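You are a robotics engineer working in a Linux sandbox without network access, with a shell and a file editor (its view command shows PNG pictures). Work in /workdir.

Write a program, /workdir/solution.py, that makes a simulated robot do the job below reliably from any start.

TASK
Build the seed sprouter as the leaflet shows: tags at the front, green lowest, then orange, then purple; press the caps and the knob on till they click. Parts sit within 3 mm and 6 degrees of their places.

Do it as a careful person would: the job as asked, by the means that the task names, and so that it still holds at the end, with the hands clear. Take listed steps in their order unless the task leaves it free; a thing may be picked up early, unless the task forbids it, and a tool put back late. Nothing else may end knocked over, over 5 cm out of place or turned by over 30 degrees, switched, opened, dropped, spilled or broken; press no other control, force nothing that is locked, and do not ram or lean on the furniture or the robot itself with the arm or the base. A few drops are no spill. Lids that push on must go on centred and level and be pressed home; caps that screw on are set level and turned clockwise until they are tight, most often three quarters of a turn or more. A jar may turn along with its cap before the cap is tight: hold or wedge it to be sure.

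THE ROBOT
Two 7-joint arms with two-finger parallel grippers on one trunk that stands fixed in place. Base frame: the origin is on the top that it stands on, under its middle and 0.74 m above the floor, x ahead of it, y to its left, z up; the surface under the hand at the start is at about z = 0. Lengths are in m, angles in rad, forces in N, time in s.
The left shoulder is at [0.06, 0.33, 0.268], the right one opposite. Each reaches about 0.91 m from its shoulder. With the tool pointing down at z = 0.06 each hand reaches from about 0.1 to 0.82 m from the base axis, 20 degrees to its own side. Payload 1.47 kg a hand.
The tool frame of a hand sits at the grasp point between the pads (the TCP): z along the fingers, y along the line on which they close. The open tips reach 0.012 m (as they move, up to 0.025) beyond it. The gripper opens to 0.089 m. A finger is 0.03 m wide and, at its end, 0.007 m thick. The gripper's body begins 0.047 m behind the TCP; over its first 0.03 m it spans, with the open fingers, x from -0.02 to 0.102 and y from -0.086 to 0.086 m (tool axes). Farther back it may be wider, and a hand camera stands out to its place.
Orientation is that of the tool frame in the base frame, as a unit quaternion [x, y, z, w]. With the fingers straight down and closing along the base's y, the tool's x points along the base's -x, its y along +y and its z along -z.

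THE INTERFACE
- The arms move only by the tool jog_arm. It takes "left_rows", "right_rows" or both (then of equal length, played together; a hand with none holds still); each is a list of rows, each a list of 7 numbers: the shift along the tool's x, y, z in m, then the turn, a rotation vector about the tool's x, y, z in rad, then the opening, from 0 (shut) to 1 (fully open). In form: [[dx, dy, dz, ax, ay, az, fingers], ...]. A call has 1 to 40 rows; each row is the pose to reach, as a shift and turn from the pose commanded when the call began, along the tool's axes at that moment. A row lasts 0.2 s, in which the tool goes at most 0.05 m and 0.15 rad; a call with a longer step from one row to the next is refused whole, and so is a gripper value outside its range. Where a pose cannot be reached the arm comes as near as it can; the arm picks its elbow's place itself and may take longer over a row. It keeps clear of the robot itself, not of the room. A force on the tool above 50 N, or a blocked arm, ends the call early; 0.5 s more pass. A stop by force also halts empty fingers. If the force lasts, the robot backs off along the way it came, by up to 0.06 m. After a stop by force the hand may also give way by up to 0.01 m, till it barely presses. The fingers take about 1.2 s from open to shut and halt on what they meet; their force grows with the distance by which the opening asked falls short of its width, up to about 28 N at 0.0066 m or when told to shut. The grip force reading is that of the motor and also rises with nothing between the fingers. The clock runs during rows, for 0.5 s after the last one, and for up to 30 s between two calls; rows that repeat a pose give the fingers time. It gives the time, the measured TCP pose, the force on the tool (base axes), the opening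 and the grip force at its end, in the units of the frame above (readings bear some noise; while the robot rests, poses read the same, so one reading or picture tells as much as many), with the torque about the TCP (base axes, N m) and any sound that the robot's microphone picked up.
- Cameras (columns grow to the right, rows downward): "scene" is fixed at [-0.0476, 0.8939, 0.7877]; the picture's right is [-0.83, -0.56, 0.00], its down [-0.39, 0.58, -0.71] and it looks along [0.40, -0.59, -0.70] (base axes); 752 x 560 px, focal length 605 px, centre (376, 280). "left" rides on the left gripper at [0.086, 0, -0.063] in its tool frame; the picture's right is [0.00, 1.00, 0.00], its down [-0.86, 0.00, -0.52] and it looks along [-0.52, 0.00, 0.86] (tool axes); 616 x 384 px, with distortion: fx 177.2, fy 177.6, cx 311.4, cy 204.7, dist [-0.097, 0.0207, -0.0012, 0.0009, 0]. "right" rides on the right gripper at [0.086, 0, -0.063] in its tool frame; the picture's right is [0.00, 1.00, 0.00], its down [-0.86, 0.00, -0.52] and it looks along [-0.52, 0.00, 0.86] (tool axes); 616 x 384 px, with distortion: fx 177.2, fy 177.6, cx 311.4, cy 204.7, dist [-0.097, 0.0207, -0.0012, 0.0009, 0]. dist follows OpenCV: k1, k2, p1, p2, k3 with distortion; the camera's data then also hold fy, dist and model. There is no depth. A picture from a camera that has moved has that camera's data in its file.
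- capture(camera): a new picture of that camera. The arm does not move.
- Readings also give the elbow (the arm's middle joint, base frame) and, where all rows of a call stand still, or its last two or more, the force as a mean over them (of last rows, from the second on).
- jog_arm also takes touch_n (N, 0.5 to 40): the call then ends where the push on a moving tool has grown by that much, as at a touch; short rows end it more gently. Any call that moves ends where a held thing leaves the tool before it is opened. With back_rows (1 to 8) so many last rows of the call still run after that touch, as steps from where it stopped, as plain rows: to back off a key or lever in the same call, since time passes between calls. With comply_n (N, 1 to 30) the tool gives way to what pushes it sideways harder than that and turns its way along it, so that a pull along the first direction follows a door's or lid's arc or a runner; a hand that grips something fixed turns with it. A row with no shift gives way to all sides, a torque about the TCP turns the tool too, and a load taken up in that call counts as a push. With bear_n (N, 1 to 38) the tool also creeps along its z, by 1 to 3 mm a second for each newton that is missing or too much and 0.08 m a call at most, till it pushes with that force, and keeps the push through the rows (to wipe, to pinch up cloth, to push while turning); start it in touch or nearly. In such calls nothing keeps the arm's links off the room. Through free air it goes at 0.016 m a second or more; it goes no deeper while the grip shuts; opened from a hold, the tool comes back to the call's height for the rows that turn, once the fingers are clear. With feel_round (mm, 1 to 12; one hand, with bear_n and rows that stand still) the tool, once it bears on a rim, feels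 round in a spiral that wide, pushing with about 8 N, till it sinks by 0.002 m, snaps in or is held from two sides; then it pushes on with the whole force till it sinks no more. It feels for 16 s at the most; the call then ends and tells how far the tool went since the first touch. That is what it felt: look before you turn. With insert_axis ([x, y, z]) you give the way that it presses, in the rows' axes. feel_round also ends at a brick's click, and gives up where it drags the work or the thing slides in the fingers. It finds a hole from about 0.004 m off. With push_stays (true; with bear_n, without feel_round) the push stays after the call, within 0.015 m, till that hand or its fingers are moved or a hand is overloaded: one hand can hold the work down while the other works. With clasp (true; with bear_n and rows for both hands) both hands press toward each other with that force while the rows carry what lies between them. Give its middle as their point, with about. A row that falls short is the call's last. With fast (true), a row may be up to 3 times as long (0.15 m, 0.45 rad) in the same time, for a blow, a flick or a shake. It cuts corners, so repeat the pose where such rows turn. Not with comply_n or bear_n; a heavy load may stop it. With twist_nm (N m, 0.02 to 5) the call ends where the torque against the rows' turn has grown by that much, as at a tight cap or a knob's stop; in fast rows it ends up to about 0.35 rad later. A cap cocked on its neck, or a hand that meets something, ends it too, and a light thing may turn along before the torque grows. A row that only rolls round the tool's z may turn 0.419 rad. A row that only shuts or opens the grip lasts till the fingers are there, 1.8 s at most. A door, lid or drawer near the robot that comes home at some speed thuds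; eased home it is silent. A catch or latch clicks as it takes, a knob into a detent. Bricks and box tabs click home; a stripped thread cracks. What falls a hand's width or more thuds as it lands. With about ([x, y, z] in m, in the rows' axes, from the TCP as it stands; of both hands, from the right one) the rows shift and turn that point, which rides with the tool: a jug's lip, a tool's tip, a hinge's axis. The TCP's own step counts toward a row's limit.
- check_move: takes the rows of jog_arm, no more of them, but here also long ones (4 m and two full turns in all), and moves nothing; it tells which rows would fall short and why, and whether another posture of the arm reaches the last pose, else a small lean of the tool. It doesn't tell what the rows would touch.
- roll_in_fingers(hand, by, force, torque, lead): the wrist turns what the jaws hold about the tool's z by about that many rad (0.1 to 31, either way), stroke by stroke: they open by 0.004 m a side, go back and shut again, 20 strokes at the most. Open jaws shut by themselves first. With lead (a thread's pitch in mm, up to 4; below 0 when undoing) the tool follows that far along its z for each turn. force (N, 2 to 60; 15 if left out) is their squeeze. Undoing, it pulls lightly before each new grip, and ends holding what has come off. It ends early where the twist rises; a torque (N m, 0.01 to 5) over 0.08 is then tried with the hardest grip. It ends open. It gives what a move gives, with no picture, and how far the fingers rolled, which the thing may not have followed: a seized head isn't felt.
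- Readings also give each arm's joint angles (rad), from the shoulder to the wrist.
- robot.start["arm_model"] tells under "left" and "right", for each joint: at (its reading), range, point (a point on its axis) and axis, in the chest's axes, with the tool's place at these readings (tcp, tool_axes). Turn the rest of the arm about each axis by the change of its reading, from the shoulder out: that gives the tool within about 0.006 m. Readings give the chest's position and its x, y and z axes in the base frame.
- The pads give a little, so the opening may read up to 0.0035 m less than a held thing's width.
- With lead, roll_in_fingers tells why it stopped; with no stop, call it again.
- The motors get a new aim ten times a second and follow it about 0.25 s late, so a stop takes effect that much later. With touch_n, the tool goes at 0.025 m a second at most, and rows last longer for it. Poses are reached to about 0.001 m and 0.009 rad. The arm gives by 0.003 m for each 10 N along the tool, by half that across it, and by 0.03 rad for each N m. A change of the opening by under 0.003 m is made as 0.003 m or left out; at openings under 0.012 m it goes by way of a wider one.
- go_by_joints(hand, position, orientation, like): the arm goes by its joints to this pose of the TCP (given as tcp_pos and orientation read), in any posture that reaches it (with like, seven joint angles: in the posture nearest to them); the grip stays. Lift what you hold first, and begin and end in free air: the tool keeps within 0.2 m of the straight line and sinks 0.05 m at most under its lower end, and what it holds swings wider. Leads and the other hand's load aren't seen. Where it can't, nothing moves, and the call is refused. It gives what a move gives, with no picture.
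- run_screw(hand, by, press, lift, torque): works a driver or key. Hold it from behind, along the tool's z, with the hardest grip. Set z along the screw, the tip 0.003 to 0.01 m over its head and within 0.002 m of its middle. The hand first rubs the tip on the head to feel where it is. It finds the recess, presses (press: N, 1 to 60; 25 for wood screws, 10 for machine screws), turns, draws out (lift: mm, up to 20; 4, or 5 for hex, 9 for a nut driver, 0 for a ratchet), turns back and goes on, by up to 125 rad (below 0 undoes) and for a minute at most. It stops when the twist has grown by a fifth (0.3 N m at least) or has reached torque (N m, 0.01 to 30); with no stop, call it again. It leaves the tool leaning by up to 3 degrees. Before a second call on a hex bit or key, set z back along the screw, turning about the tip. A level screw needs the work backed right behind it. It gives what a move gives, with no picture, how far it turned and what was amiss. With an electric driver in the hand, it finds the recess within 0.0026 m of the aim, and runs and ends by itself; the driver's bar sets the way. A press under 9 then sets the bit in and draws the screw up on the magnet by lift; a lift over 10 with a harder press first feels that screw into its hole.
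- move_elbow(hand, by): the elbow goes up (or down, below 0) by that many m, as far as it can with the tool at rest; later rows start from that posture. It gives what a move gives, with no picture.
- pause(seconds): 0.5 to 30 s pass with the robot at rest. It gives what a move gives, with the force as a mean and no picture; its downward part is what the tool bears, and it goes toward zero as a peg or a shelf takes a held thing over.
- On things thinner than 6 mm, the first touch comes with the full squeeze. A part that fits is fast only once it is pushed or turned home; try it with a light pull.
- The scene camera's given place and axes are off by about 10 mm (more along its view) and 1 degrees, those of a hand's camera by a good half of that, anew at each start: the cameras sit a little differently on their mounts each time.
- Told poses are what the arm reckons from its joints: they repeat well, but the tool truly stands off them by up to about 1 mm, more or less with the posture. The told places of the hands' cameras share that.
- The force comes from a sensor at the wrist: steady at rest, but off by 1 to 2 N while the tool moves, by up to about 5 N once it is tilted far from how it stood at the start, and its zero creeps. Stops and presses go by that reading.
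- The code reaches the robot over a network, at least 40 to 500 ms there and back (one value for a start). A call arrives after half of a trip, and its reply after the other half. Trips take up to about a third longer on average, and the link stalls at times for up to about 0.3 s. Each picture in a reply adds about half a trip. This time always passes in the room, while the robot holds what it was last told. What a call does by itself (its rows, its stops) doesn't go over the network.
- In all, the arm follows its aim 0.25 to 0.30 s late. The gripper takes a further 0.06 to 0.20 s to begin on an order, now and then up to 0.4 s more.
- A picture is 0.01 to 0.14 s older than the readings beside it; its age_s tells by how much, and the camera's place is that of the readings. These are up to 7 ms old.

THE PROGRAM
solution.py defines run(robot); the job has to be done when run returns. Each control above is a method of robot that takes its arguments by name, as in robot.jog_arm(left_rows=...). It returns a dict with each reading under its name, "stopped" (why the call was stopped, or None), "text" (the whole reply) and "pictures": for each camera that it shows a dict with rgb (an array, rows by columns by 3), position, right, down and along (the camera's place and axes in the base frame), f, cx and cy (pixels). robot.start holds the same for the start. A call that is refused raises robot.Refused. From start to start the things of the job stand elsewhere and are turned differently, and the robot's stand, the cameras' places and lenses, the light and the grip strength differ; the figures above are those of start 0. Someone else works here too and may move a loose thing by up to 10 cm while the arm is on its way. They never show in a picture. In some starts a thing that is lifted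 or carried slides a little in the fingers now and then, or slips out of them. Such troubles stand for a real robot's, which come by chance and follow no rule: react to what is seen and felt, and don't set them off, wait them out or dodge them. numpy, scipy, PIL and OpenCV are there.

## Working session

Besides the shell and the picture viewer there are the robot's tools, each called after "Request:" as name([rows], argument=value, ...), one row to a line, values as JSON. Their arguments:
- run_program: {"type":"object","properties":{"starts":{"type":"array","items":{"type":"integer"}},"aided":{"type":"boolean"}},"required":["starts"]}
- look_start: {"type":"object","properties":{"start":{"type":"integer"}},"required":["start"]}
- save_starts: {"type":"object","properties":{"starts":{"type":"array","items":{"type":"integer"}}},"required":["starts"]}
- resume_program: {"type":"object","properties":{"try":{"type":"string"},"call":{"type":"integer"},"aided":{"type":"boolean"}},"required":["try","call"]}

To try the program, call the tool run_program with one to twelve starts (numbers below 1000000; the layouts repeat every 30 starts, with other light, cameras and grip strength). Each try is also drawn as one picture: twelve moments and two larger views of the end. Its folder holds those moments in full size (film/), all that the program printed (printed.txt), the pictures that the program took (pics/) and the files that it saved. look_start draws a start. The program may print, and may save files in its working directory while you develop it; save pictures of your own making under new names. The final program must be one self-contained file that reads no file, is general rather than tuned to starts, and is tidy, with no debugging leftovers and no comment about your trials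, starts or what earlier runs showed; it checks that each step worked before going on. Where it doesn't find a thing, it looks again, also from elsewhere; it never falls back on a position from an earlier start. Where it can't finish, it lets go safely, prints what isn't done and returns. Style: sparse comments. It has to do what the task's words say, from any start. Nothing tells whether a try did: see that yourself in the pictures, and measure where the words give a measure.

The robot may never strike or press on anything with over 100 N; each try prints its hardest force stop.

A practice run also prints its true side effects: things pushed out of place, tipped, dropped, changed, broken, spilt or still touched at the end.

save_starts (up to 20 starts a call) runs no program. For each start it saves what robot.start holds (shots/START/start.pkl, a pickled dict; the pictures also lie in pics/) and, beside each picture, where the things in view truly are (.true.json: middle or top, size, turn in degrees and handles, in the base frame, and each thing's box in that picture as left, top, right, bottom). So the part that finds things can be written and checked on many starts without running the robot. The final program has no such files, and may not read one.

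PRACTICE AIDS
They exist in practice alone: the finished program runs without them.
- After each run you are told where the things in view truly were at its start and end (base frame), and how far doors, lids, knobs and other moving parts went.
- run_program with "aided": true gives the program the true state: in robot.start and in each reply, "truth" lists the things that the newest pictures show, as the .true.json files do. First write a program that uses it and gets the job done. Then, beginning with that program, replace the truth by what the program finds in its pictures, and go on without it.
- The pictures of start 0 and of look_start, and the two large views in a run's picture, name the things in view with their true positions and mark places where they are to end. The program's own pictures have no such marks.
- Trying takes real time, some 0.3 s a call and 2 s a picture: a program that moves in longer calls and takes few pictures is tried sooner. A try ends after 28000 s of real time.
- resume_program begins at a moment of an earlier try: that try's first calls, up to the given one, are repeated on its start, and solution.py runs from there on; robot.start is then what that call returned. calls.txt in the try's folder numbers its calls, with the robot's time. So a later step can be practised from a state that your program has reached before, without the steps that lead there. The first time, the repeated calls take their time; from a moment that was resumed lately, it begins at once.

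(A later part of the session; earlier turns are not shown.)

View /workdir/v/lay.png

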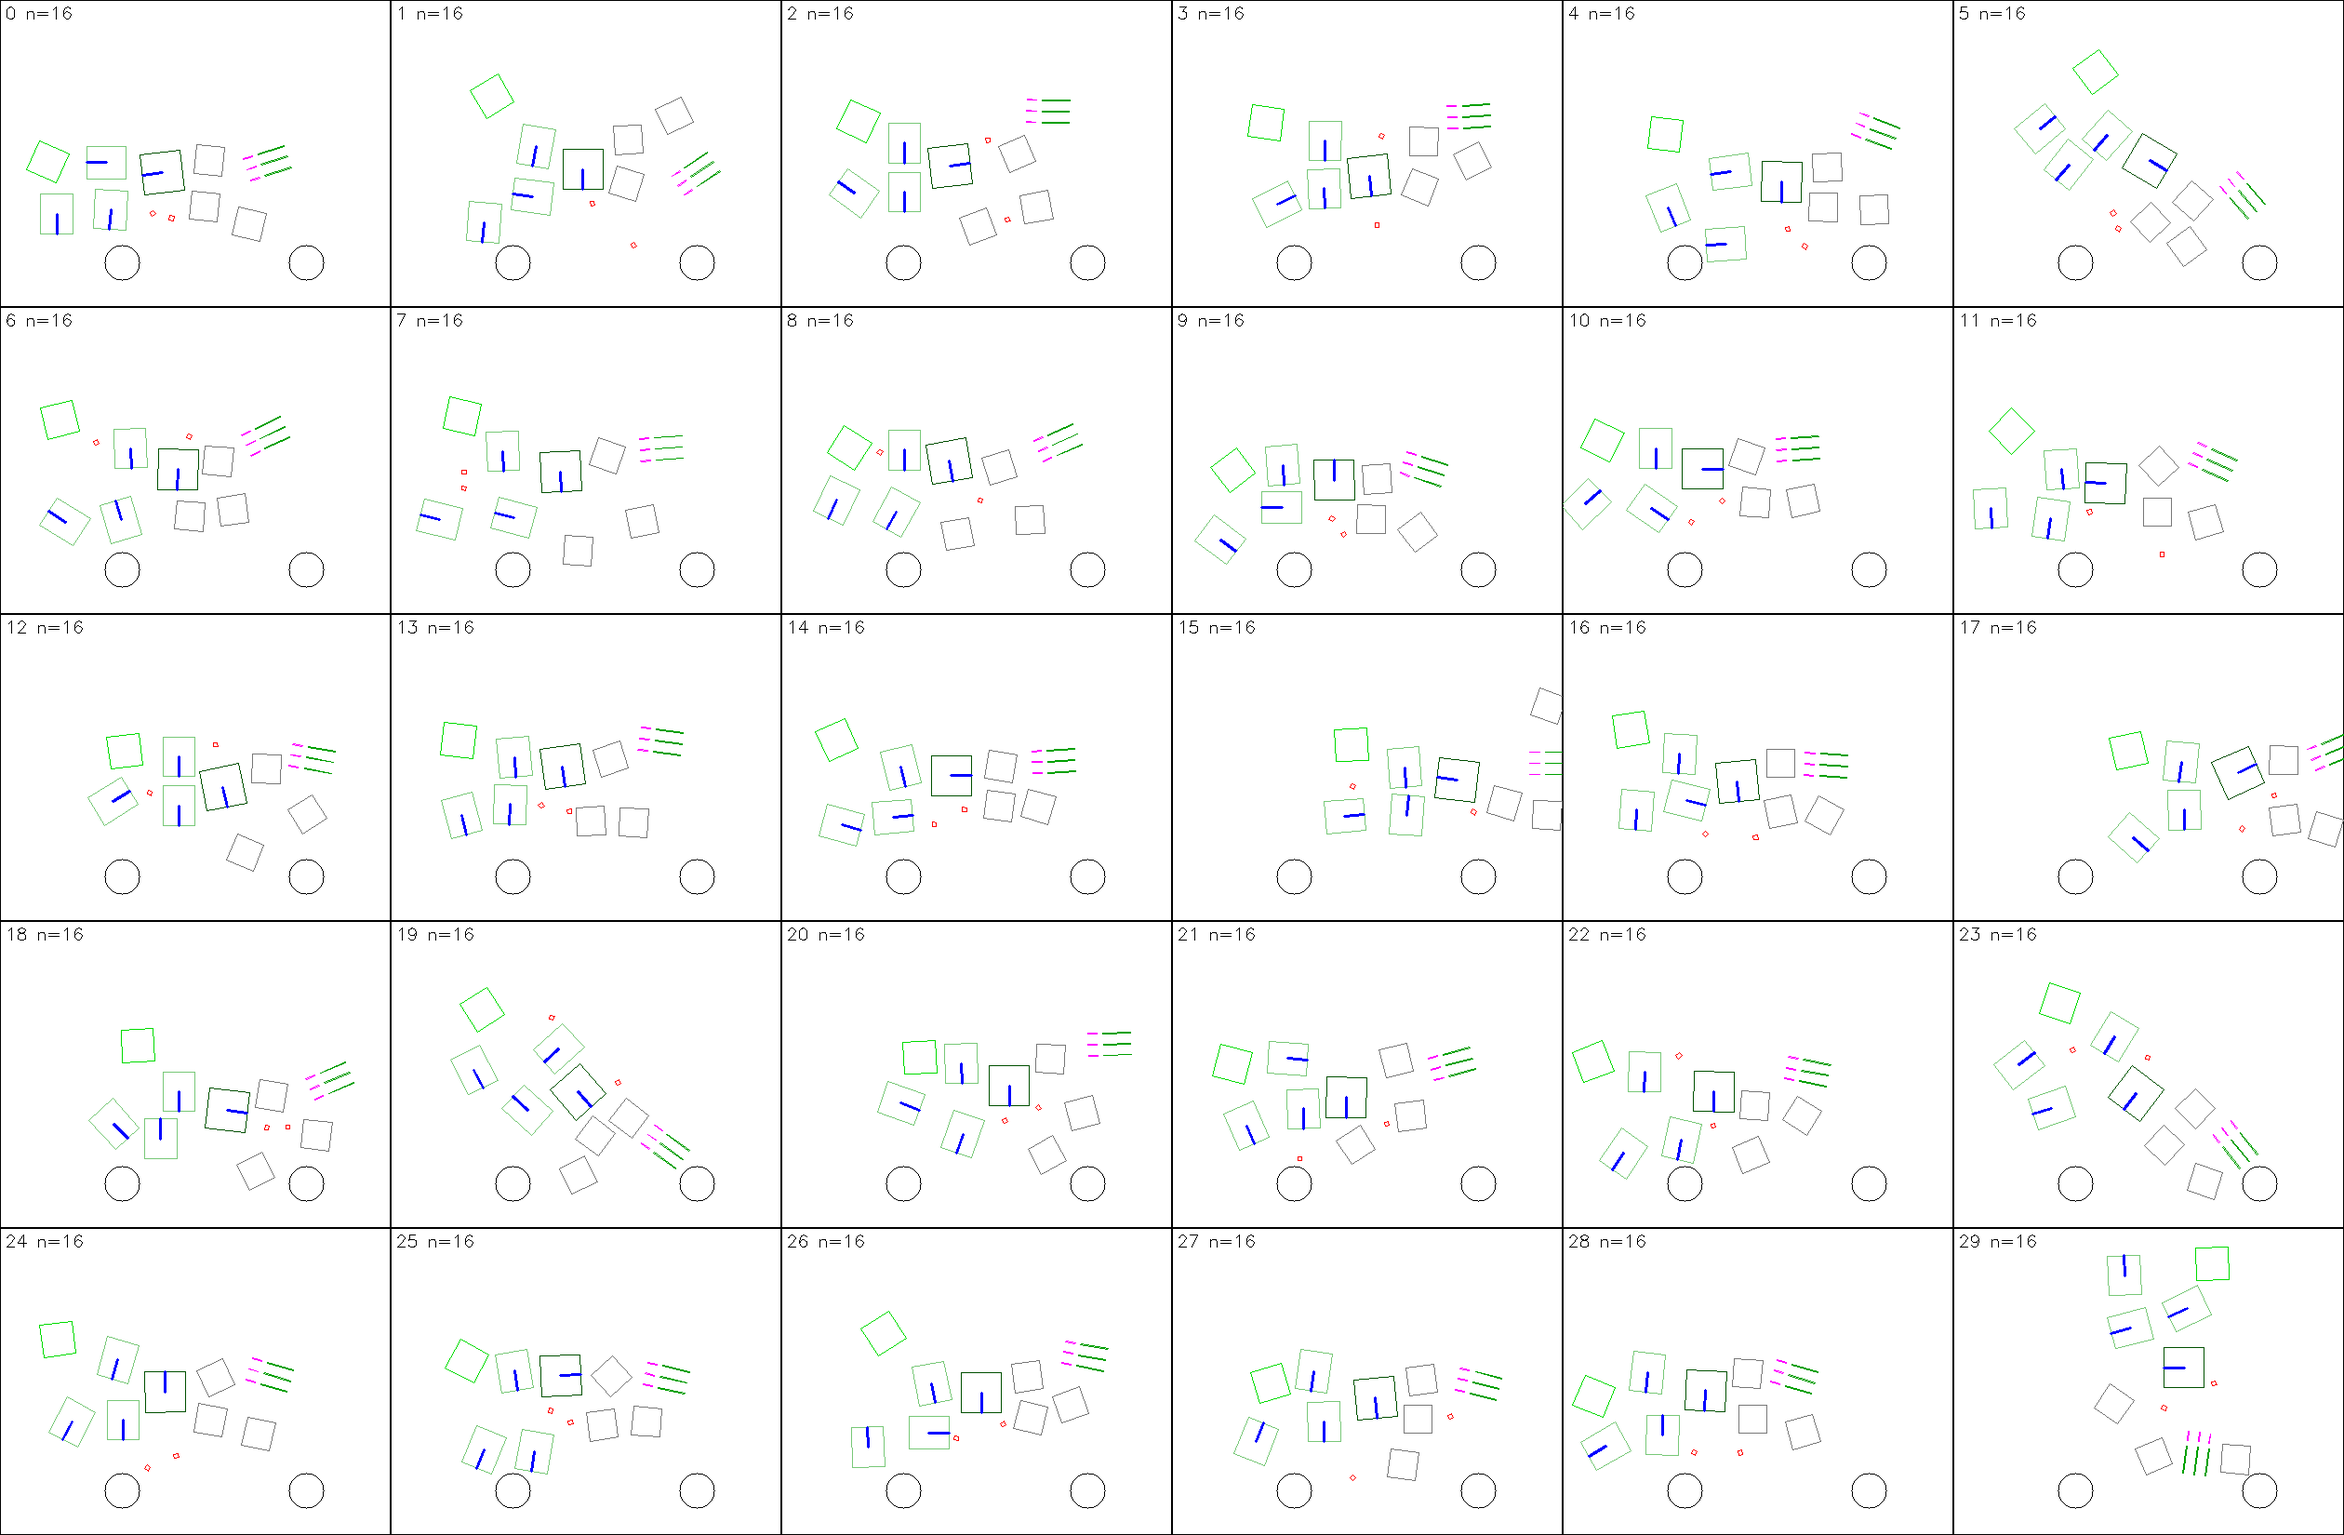

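```bash
cd /workdir; python3 -c "
from PIL import Image
W=Image.new('RGB',(752*3,560*2))
for i,s in enumerate([9,15,17,19,23,29]):
    W.paste(Image.open(f'shots/{s}/pics/000_scene.png'),(752*(i%3),560*(i//3)))
W.save(f'v/a.png')
"
```

```text
(no output)
```

View /workdir/v/a.png

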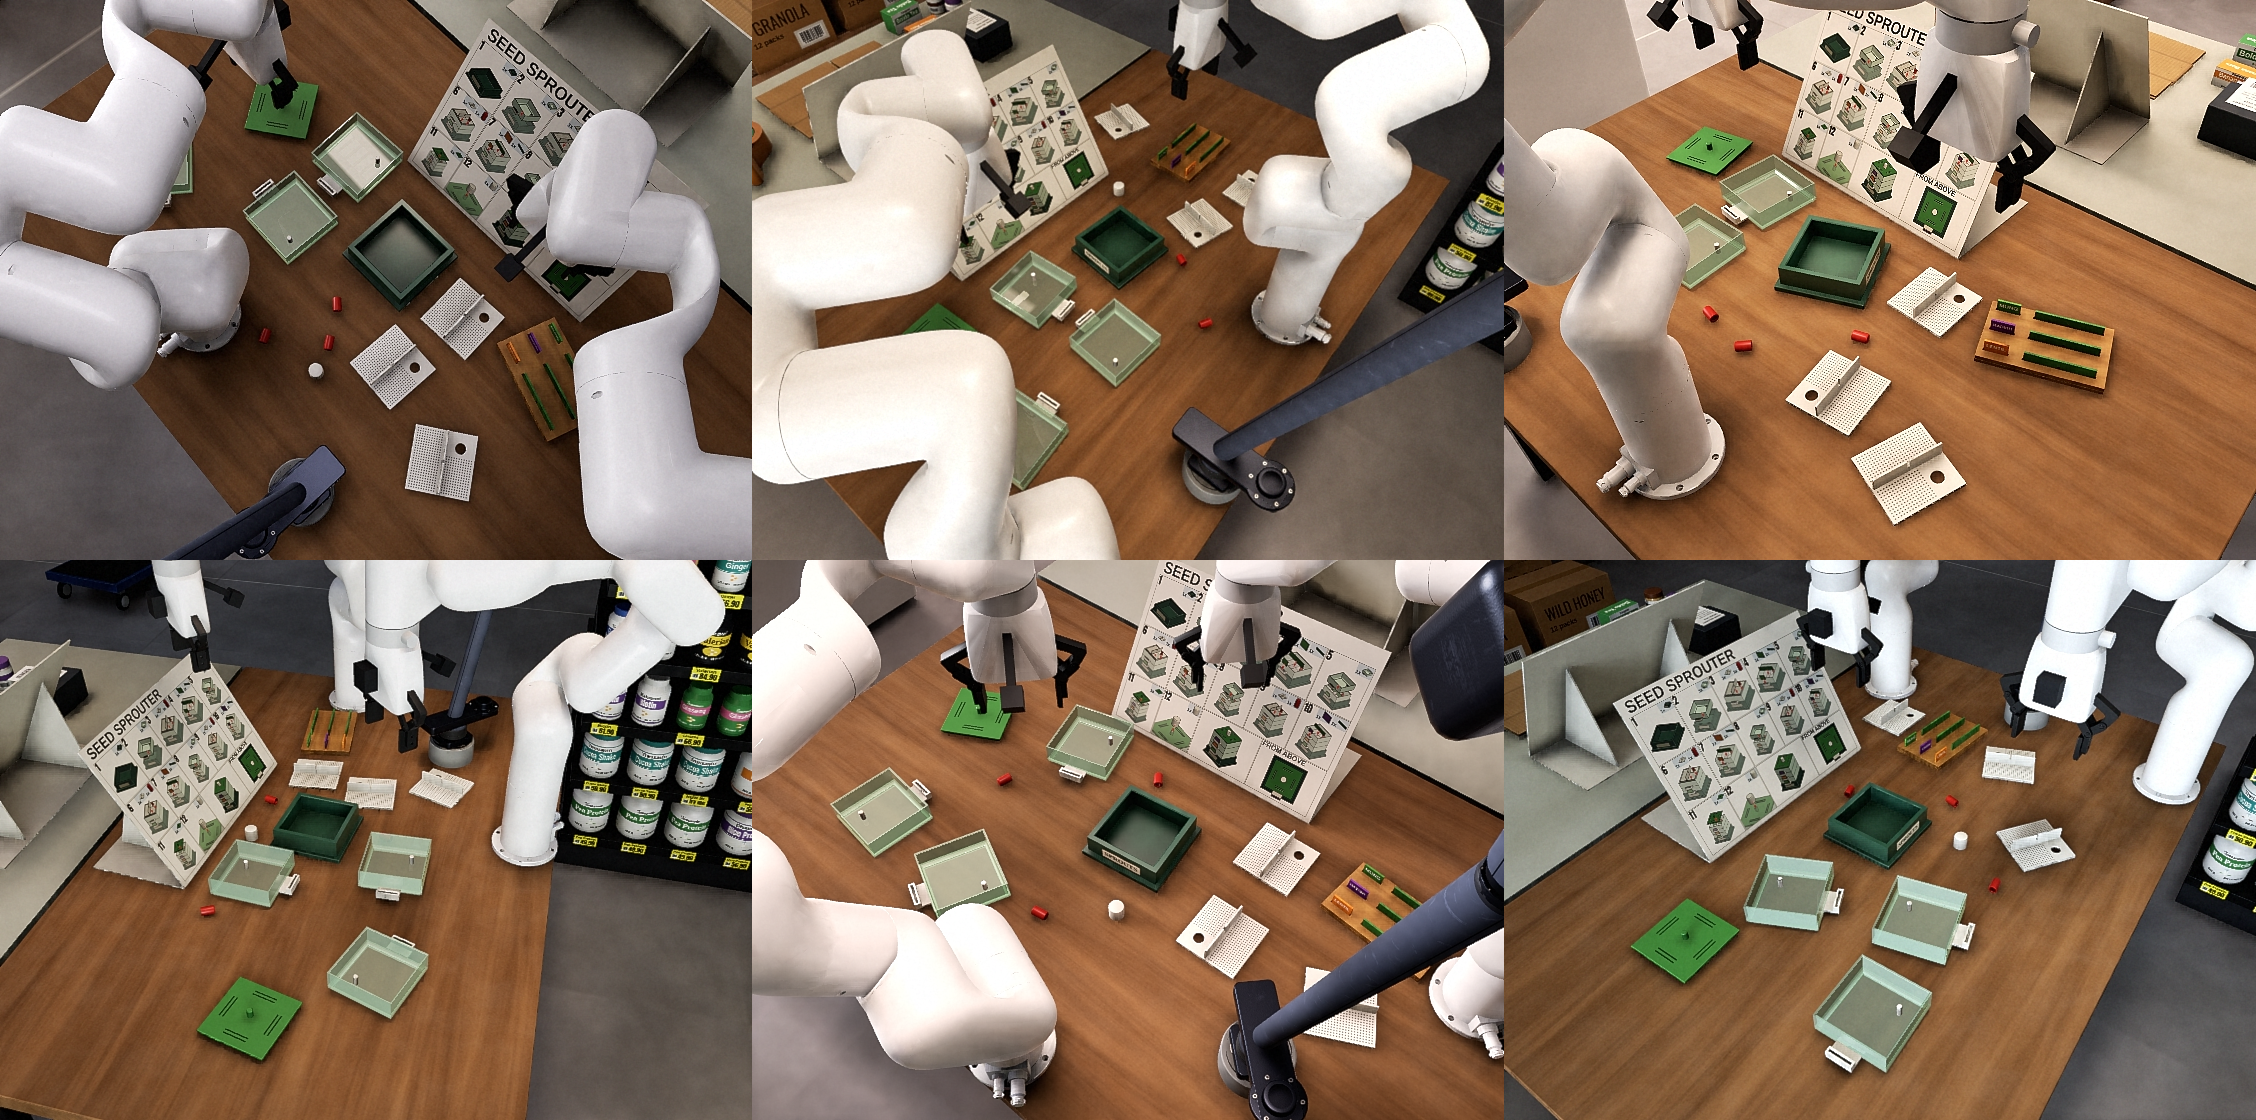

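```bash
cd /workdir; cat > t.py <<'E'
import json, numpy as np
from scipy.optimize import least_squares
def ray(c,u,v):
    d=np.array(c['along'])+np.array(c['right'])*(u-c['cx'])/c['f']+np.array(c['down'])*(v-c['cy'])/c['f']; return np.array(c['position']),d
def proj(c,p):
    q=p-np.array(c['position']); z=q@c['along']; return np.array([c['cx']+c['f']*(q@c['right'])/z,c['cy']+c['f']*(q@c['down'])/z])
for s,px in [(1,[(213,300),(318,120),(231,8),(72,133)]),(19,[(180,328),(278,202),(200,92),(78,188)]),(29,[(203,303),(356,188),(297,58),(109,140)])]:
    c=json.load(open(f'shots/{s}/pics/000_scene.json'))
    def pts(x):
        o=np.array([x[0],x[1],0.002]); r=np.array([np.sin(x[2]),-np.cos(x[2]),0]); up=np.array([np.cos(x[2])*np.sin(x[3]),np.sin(x[2])*np.sin(x[3]),np.cos(x[3])])
        return [o-r*x[4]/2,o+r*x[4]/2,o+r*x[4]/2+up*x[5],o-r*x[4]/2+up*x[5]]
    r=least_squares(lambda x:np.concatenate([proj(c,p)-q for p,q in zip(pts(x),px)]),[.55,.1,0,.4,.4,.3])
    print(s,r.x,r.cost)
E
python3 t.py
```

```text
1 [0.57599304 0.0452224  0.02806893 0.57440739 0.45195063 0.29119613] 197.54052075365212
19 [ 0.51981519 -0.03304116 -0.88017482  0.53247606  0.40229865  0.29340359] 28.413270691242058
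29 [ 0.53250233 -0.24670593 -1.65670036  0.53153177  0.42019722  0.3018458 ] 25.503971725133365
```

```bash
cd /workdir; cat > ex_base.py <<'E'
import numpy as np, cv2, pickle, time, os
from scipy.spatial.transform import Rotation as Rot
DOWN=np.diag([-1.,1,-1])
CAM=np.array([0.086,0,-0.063])
def Rz(a): return Rot.from_rotvec([0,0,a]).as_matrix()
def Ry(a): return Rot.from_rotvec([0,a,0]).as_matrix()
def Rx(a): return Rot.from_rotvec([a,0,0]).as_matrix()
class Arm:
    def __init__(s,robot,side):
        s.r=robot;s.side=side;s.g=1.0;s.read(robot.start)
    def read(s,o):
        s.o=o;s.p=np.array(o[s.side+'_tcp_pos']);s.R=Rot.from_quat(o[s.side+'_orientation']).as_matrix()
    def go(s,p=None,R=None,g=None,step=0.045,hold=0,**kw):
        p=s.p if p is None else np.array(p,float);R=s.R if R is None else R
        if g is not None:s.g=g
        d=s.R.T@(p-s.p);w=Rot.from_matrix(s.R.T@R).as_rotvec()
        n=int(max(1,np.ceil(np.linalg.norm(d)/step),np.ceil(np.linalg.norm(w)/0.14)))
        rows=[[*(d*k/n),*(w*k/n),s.g] for k in range(1,n+1)]
        rows+=[rows[-1]]*hold
        o=s.r.jog_arm(**{s.side+'_rows':[[float(x) for x in r] for r in rows]},**kw);s.read(o)
        print(s.side,'err',np.round((s.p-p)*1000,1),np.round(Rot.from_matrix(s.R@R.T).as_rotvec(),4),o['stopped'],'F',o[s.side+'_wrist_force'],'w',o[s.side+'_gripper_width'],'q',o[s.side+'_joint angles'],'t',o['clock'],list(o['pictures']))
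        return o
E
cat ex_base.py > solution.py; cat >> solution.py <<'E'
def run(robot):
    print(os.getcwd(), os.listdir('.'))
    L=Arm(robot,'left');Rr=Arm(robot,'right')
    o=Rr.go([0.3,-0.45,0.35]);print(o['text']);print(o.keys())
    org=np.array([0.578,0.06,0]);up=np.array([.5,0,.866]);n=np.array([-.866,0,.5])
    R=Ry(-np.radians(29))@DOWN
    for h in(0.22,0.14,0.07):
        for y in(0.16,0.08,0,-0.08,-0.16):
            c=org+up*h+n*0.14+[0,y,0]
            L.go(c-R@CAM,R)
            t=time.time();o=robot.capture(camera='left');print(time.time()-t)
    print(o['text']);print(o.keys())
    o=robot.check_move(left_rows=[[0,0,-0.1,0,0,0,1],[0,0,-1,0,0,0,1]]);print(o)
E
```

```text
(no output)
```

Request:
run_program(starts=[1], aided=true)

```text
start 1: the program ran to its end; ended at 30 s after 32 calls; force stops 0; side effects: none; picture: runs/004_start1/film.png
truly, at the start (base frame, m): sprouter basin middle [0.393, 0.078, 0.023], turned -90.0 degrees; sprouting tray middle [0.296, 0.258, 0.021], turned 173.0 degrees; seed sieve middle [0.342, -0.078, 0.014], turned -107.0 degrees; sieve divider middle [0.359, -0.372, 0.017], turned -56.0 degrees; mung tag middle [0.378, -0.256, 0.019], turned -56.0 degrees; sprouting tray middle [0.475, 0.246, 0.021], turned -100.0 degrees; seed sieve middle [0.585, -0.251, 0.014], turned 115.0 degrees; sieve divider middle [0.393, -0.35, 0.017], turned -56.0 degrees; lentil tag middle [0.311, -0.3, 0.019], turned -56.0 degrees; seed sieve middle [0.499, -0.085, 0.014], turned -87.0 degrees; sieve divider middle [0.426, -0.328, 0.017], turned -56.0 degrees; radish tag middle [0.344, -0.278, 0.019], turned -56.0 degrees; sprouting tray middle [0.203, 0.432, 0.021], turned -94.0 degrees; sprouter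 lid middle [0.656, 0.403, 0.013], turned 121.0 degrees; siphon cap middle [0.121, -0.104, 0.008], turned -148.0 degrees; siphon cap middle [0.271, 0.044, 0.008], turned 102.0 degrees
truly, at the end (base frame, m): sprouter basin middle [0.393, 0.078, 0.023], turned -90.0 degrees; sprouting tray middle [0.296, 0.258, 0.021], turned 173.0 degrees; seed sieve middle [0.342, -0.078, 0.014], turned -107.0 degrees; sieve divider middle [0.359, -0.372, 0.017], turned -56.0 degrees; mung tag middle [0.378, -0.256, 0.019], turned -56.0 degrees; sprouting tray middle [0.475, 0.246, 0.021], turned -100.0 degrees; seed sieve middle [0.585, -0.251, 0.014], turned 115.0 degrees; sieve divider middle [0.393, -0.35, 0.017], turned -56.0 degrees; lentil tag middle [0.311, -0.3, 0.019], turned -56.0 degrees; seed sieve middle [0.499, -0.085, 0.014], turned -87.0 degrees; sieve divider middle [0.426, -0.328, 0.017], turned -56.0 degrees; radish tag middle [0.344, -0.278, 0.019], turned -56.0 degrees; sprouting tray middle [0.203, 0.432, 0.021], turned -94.0 degrees; sprouter lid middle [0.656, 0.403, 0.013], turned 121.0 degrees; siphon cap middle [0.121, -0.104, 0.008], turned -148.0 degrees; siphon cap middle [0.271, 0.044, 0.008], turned 102.0 degrees
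 pose from here)', 'left hand would fall short': 'row 2 (row 2: the arm is stretched; short by 0.449 m and 0.0 rad; no clear posture reaches the last pose from here)', 'truth': [{'name': 'sprouter basin', 'centre': [0.393, 0.078, 0.023], 'size': [0.144, 0.144, 0.046], 'yaw': -90.0, 'tilt': 0, 'foot_top_z': [0.0, 0.046]}, {'name': 'sprouting tray', 'centre': [0.296, 0.258, 0.021], 'size': [0.116, 0.141, 0.042], 'yaw': 173.0, 'tilt': 0, 'foot_top_z': [0.0, 0.042]}, {'name': 'seed sieve', 'centre': [0.342, -0.078, 0.014], 'size': [0.102, 0.102, 0.028], 'yaw': -107.0, 'tilt': 0, 'foot_top_z': [0.0, 0.028]}, {'name': 'sieve divider', 'centre': [0.359, -0.372, 0.017], 'size': [0.098, 0.003, 0.022], 'yaw': -56.0, 'tilt': 0, 'foot_top_z': [0.006, 0.028]}, {'name': 'mung tag', 'centre': [0.378, -0.256, 0.019], 'size': [0.034, 0.003, 0.026], 'yaw': -56.0, 'tilt': 0, 'foot_top_z': [0.006, 0.032]}, {'name': 'sprouting tray', 'centre': [0.475, 0.246, 0.021], 'size': [0.116, 0.141, 0.042], 'yaw': -100.0, 'tilt': 0, 'foot_top_z': [0.0, 0.042]}, {'name': 'seed sieve', 'centre': [0.585, -0.251, 0.014], 'size': [0.102, 0.102, 0.028], 'yaw': 115.0, 'tilt': 0, 'foot_top_z': [0.0, 0.028]}, {'name': 'sieve divider', 'centre': [0.393, -0.35, 0.017], 'size': [0.098, 0.003, 0.022], 'yaw': -56.0, 'tilt': 0, 'foot_top_z': [0.006, 0.028]}, {'name': 'lentil tag', 'centre': [0.311, -0.3, 0.019], 'size': [0.034, 0.003, 0.026], 'yaw': -56.0, 'tilt': 0, 'foot_top_z': [0.006, 0.032]}, {'name': 'seed sieve', 'centre': [0.499, -0.085, 0.014], 'size': [0.102, 0.102, 0.028], 'yaw': -87.0, 'tilt': 0, 'foot_top_z': [0.0, 0.028]}, {'name': 'sieve divider', 'centre': [0.426, -0.328, 0.017], 'size': [0.098, 0.003, 0.022], 'yaw': -56.0, 'tilt': 0, 'foot_top_z': [0.006, 0.028]}, {'name': 'radish tag', 'centre': [0.344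, -0.278, 0.019], 'size': [0.034, 0.003, 0.026], 'yaw': -56.0, 'tilt': 0, 'foot_top_z': [0.006, 0.032]}, {'name': 'sprouting tray', 'centre': [0.203, 0.432, 0.021], 'size': [0.116, 0.141, 0.042], 'yaw': -94.0, 'tilt': 0, 'foot_top_z': [0.0, 0.042]}, {'name': 'sprouter lid', 'centre': [0.656, 0.403, 0.013], 'size': [0.116, 0.116, 0.025], 'yaw': 121.0, 'tilt': 0, 'foot_top_z': [0.0, 0.025]}, {'name': 'siphon cap', 'centre': [0.121, -0.104, 0.008], 'size': [0.015, 0.015, 0.024], 'yaw': -148.0, 'tilt': 90, 'foot_top_z': [0.0, 0.015]}, {'name': 'siphon cap', 'centre': [0.271, 0.044, 0.008], 'size': [0.015, 0.015, 0.024], 'yaw': 102.0, 'tilt': 90, 'foot_top_z': [0.0, 0.015]}], 'pictures': {}}
```

```bash
cd /workdir/runs/004_start1; ls . pics film; cut -c1-420 printed.txt | grep -v "^truth" | head -80; head -5 calls.txt | cut -c1-300
```

```text
.:
calls.txt
film
film.png
pics
printed.txt
solution.py

film:
00_0s.png
01_5s.png
02_5s.png
03_11s.png
04_11s.png
05_18s.png
06_18s.png
07_23s.png
08_23s.png
09_28s.png
10_28s.png
11_30s.png

pics:
000_left.json
000_left.png
000_right.json
000_right.png
000_scene.json
000_scene.png
004_left.json
004_left.png
006_left.json
006_left.png
008_left.json
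008_left.png
010_left.json
010_left.png
013_left.json
013_left.png
015_left.json
015_left.png
017_left.json
017_left.png
020_left.json
020_left.png
022_left.json
022_left.png
024_left.json
024_left.png
027_left.json
027_left.png
029_left.json
029_left.png
031_left.json
031_left.png
034_left.json
034_left.png
036_left.json
036_left.png
/workdir/runs/004_start1 ['.link', 'solution.py', 'printed.txt', 'pics']
right err [ 0.2  0.2 -0.2] [0. 0. 0.] None F [-0.2, 0.2, -0.1] w 0.0888 q [0.813, -1.091, -0.637, 2.239, -0.581, 1.847, -2.836] t 2.9 []
clock: 2.9
left_tcp_pos: [0.3383, 0.1973, 0.3532]
left_orientation: [-0.001, 1.0, -0.001, 0.0]
left_wrist_force: [0.0, -0.1, -0.2]
left_ft_torque: [0.02, 0.0, 0.0]
left_gripper_width: 0.0888
left_grip_force: 0.0
left_joint angles: [0.904, -0.613, -0.319, 2.197, -0.18, 1.532, -2.492]
left_elbow: [-0.006, 0.441, 0.536]
right_tcp_pos: [0.3002, -0.4498, 0.3498]
right_orientation: [0.0, 1.0, 0.0, 0.0]
right_wrist_force: [-0.2, 0.2, -0.1]
right_ft_torque: [-0.03, -0.02, 0.0]
right_gripper_width: 0.0888
right_grip_force: 0.0
right_joint angles: [0.813, -1.091, -0.637, 2.239, -0.581, 1.847, -2.836]
right_elbow: [-0.0829, -0.526, 0.441]
right joints allow a turn about the tool's z of: [6.283, -1.047]
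chest position: [0.0, -0.0001, 0.2678]
chest axes: [[1.0, 0.0, 0.0], [0.0, 1.0, 0.0], [0.0, 0.0, 1.0]]
dict_keys(['stopped', 'text', 'clock', 'left_tcp_pos', 'left_orientation', 'left_wrist_force', 'left_ft_torque', 'left_gripper_width', 'left_grip_force', 'left_joint angles', 'left_elbow', 'right_tcp_pos', 'right_orientation', 'right_wrist_force', 'right_ft_torque', 'right_gripper_width', 'right_grip_force', 'right_joint angles', 'right_elbow', "right joints allow a turn about the tool's z of", 'chest position', 'che
left err [ 0.5 -0.1  0.2] [-0.0005  0.007   0.0019] None F [-0.1, 0.8, 0.1] w 0.0888 q [0.757, 0.232, -0.593, 1.936, 0.058, 0.522, -2.974] t 5.3 []
1.247037410736084
left err [-0.3  0.8 -0.1] [ 0.0048 -0.0032  0.0054] None F [0.0, 0.6, 0.0] w 0.0888 q [0.895, 0.309, -0.614, 1.85, 0.005, 0.555, -2.794] t 6.8 []
0.7699606418609619
left err [-0.2 -0.2  0.5] [-0.0034 -0.0076 -0.0029] None F [0.0, 0.2, -0.2] w 0.0888 q [0.944, 0.414, -0.559, 1.7, -0.012, 0.62, -2.66] t 8.2 []
0.7265024185180664
left err [-1.2 -0.6 -0.4] [ 0.0005  0.005  -0.0019] None F [-0.2, 0.3, -0.1] w 0.0888 q [0.997, 0.571, -0.543, 1.463, 0.019, 0.747, -2.566] t 9.7 []
0.734368085861206
left err [-0.8  0.6  0.9] [ 0.001  -0.0032 -0.0039] None F [0.0, 0.4, 0.4] w 0.0888 q [1.009, 0.768, -0.531, 1.138, 0.059, 0.897, -2.487] t 11.1 []
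1.0698707103729248
left err [-0.8 -1.5 -1.5] [-0.0063  0.0026  0.0004] None F [0.0, 0.1, -0.6] w 0.0888 q [0.826, 0.218, -0.623, 2.189, 0.049, 0.283, -2.939] t 13.8 []
0.791557788848877
left err [1.2 0.8 0.9] [ 0.0067 -0.0032  0.0059] None F [0.2, 0.8, -0.6] w 0.0888 q [0.958, 0.295, -0.634, 2.084, -0.059, 0.344, -2.7] t 15.3 []
0.7571837902069092
left err [-0.2  1.  -1.1] [ 0.001   0.005  -0.0039] None F [-0.3, 0.1, -0.1] w 0.0888 q [1.049, 0.405, -0.614, 1.937, -0.035, 0.426, -2.592] t 17.5 []
0.9843294620513916
left err [0.4 0.5 0.3] [ 0.0005 -0.0032 -0.0019] None F [0.2, 0.6, -0.1] w 0.0888 q [1.115, 0.543, -0.597, 1.733, -0.012, 0.527, -2.48] t 19.0 []
0.8373420238494873
left err [-1.1 -1.5  0.9] [-0.0024  0.0007  0.0014] None F [-0.7, 0.3, 0.0] w 0.0888 q [1.114, 0.707, -0.534, 1.447, -0.005, 0.679, -2.377] t 20.6 []
0.7876996994018555
left err [ 0.5  0.6 -0.3] [-0.0004 -0.0032 -0.0063] None F [0.3, 0.2, -0.1] w 0.0888 q [0.681, 0.241, -0.473, 2.353, -0.105, 0.079, -2.796] t 23.2 []
0.8967480659484863
left err [ 0.9 -0.3 -0.1] [0.0009 0.007  0.0044] None F [0.1, 0.2, 0.2] w 0.0888 q [0.894, 0.318, -0.545, 2.241, -0.187, 0.168, -2.552] t 25.0 []
0.7373783588409424
left err [-0.  -0.2  0.1] [ 0.     -0.0013  0.    ] None F [-0.1, -0.2, -0.2] w 0.0888 q [1.051, 0.421, -0.572, 2.1, -0.171, 0.248, -2.417] t 26.6 []
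0.6764945983886719
left err [-0.  -0.3 -0. ] [ 0.     -0.0013  0.    ] None F [-0.1, 0.4, -0.1] w 0.0888 q [1.1, 0.541, -0.52, 1.897, -0.164, 0.368, -2.304] t 28.3 []
0.8328206539154053
left err [-0.5  0.9  0.3] [ 0.     -0.0013  0.    ] None F [-0.5, 0.3, -0.1] w 0.0888 q [1.143, 0.691, -0.49, 1.641, -0.112, 0.51, -2.246] t 29.9 []
0.6473698616027832
taken
dict_keys(['stopped', 'text', 'taken', 'truth', 'pictures'])
{'stopped': None, 'text': 'left hand would fall short: row 2 (row 2: the arm is stretched; short by 0.449 m and 0.0 rad; no clear posture reaches the last pose from here)', 'left hand would fall short': 'row 2 (row 2: the arm is stretched; short by 0.449 m and 0.0 rad; no clear posture reaches the last pose from here)', 'truth': [{'name': 'sprouter basin', 'centre': [0.393, 0.078, 0.023], 'size': [0.144, 0.144, 0.046
1 2.9 s jog_arm
2 5.3 s jog_arm
3 5.5 s capture
4 6.8 s jog_arm
5 7.0 s capture
```

```bash
cd /workdir; cat > util.py <<'E'
import json, numpy as np, cv2, glob
def load(fn):
    c=json.load(open(fn[:-4]+'.json'))
    c={k:(np.array(v) if isinstance(v,list) else v) for k,v in c.items()}
    c['rgb']=cv2.imread(fn)[:,:,::-1].copy(); c['fn']=fn
    return c
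def proj(c,P):
    q=np.asarray(P)-c['position']; z=q@c['along']; x=q@c['right']/z; y=q@c['down']/z
    if 'dist' in c:
        k1,k2,p1,p2,k3=c['dist']; r=x*x+y*y; g=1+k1*r+k2*r*r+k3*r**3
        x,y=x*g+2*p1*x*y+p2*(r+2*x*x), y*g+p1*(r+2*y*y)+2*p2*x*y
    return np.stack([c['cx']+c['f']*x,c['cy']+c.get('fy',c['f'])*y],-1)
def plane(c,o,ex,ey,w,h,res):
    U,V=np.meshgrid((np.arange(w)-w/2)*res,(np.arange(h)-h/2)*res)
    P=np.array(o)+U[...,None]*np.array(ex)+V[...,None]*np.array(ey)
    uv=proj(c,P).astype(np.float32)
    return cv2.remap(c['rgb'],uv[...,0],uv[...,1],cv2.INTER_CUBIC)
def save(fn,im): cv2.imwrite(fn,np.ascontiguousarray(im[:,:,::-1]))
def grid(ims,n):
    h=max(i.shape[0] for i in ims);w=max(i.shape[1] for i in ims)
    W=np.zeros((h*((len(ims)+n-1)//n),w*n,3),np.uint8)
    for k,i in enumerate(ims): W[(k//n)*h:(k//n)*h+i.shape[0],(k%n)*w:(k%n)*w+i.shape[1]]=i
    return W
E
python3 -c "
from util import *
fs=sorted(glob.glob('runs/004_start1/pics/0*_left.png'))[1:]
ims=[]
org=np.array([0.578,0.06,0]);up=np.array([.5,0,.866])
k=0
for h in (.22,.135,.05):
  for y in (.16,.08,0,-.08,-.16):
    ims.append(plane(load(fs[k]),org+up*h+[0,y-0.003,0],[0,-1,0],-up,440,480,0.00022));k+=1
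save('v/a.png',grid(ims,5))
"
```

```text
(no output)
```

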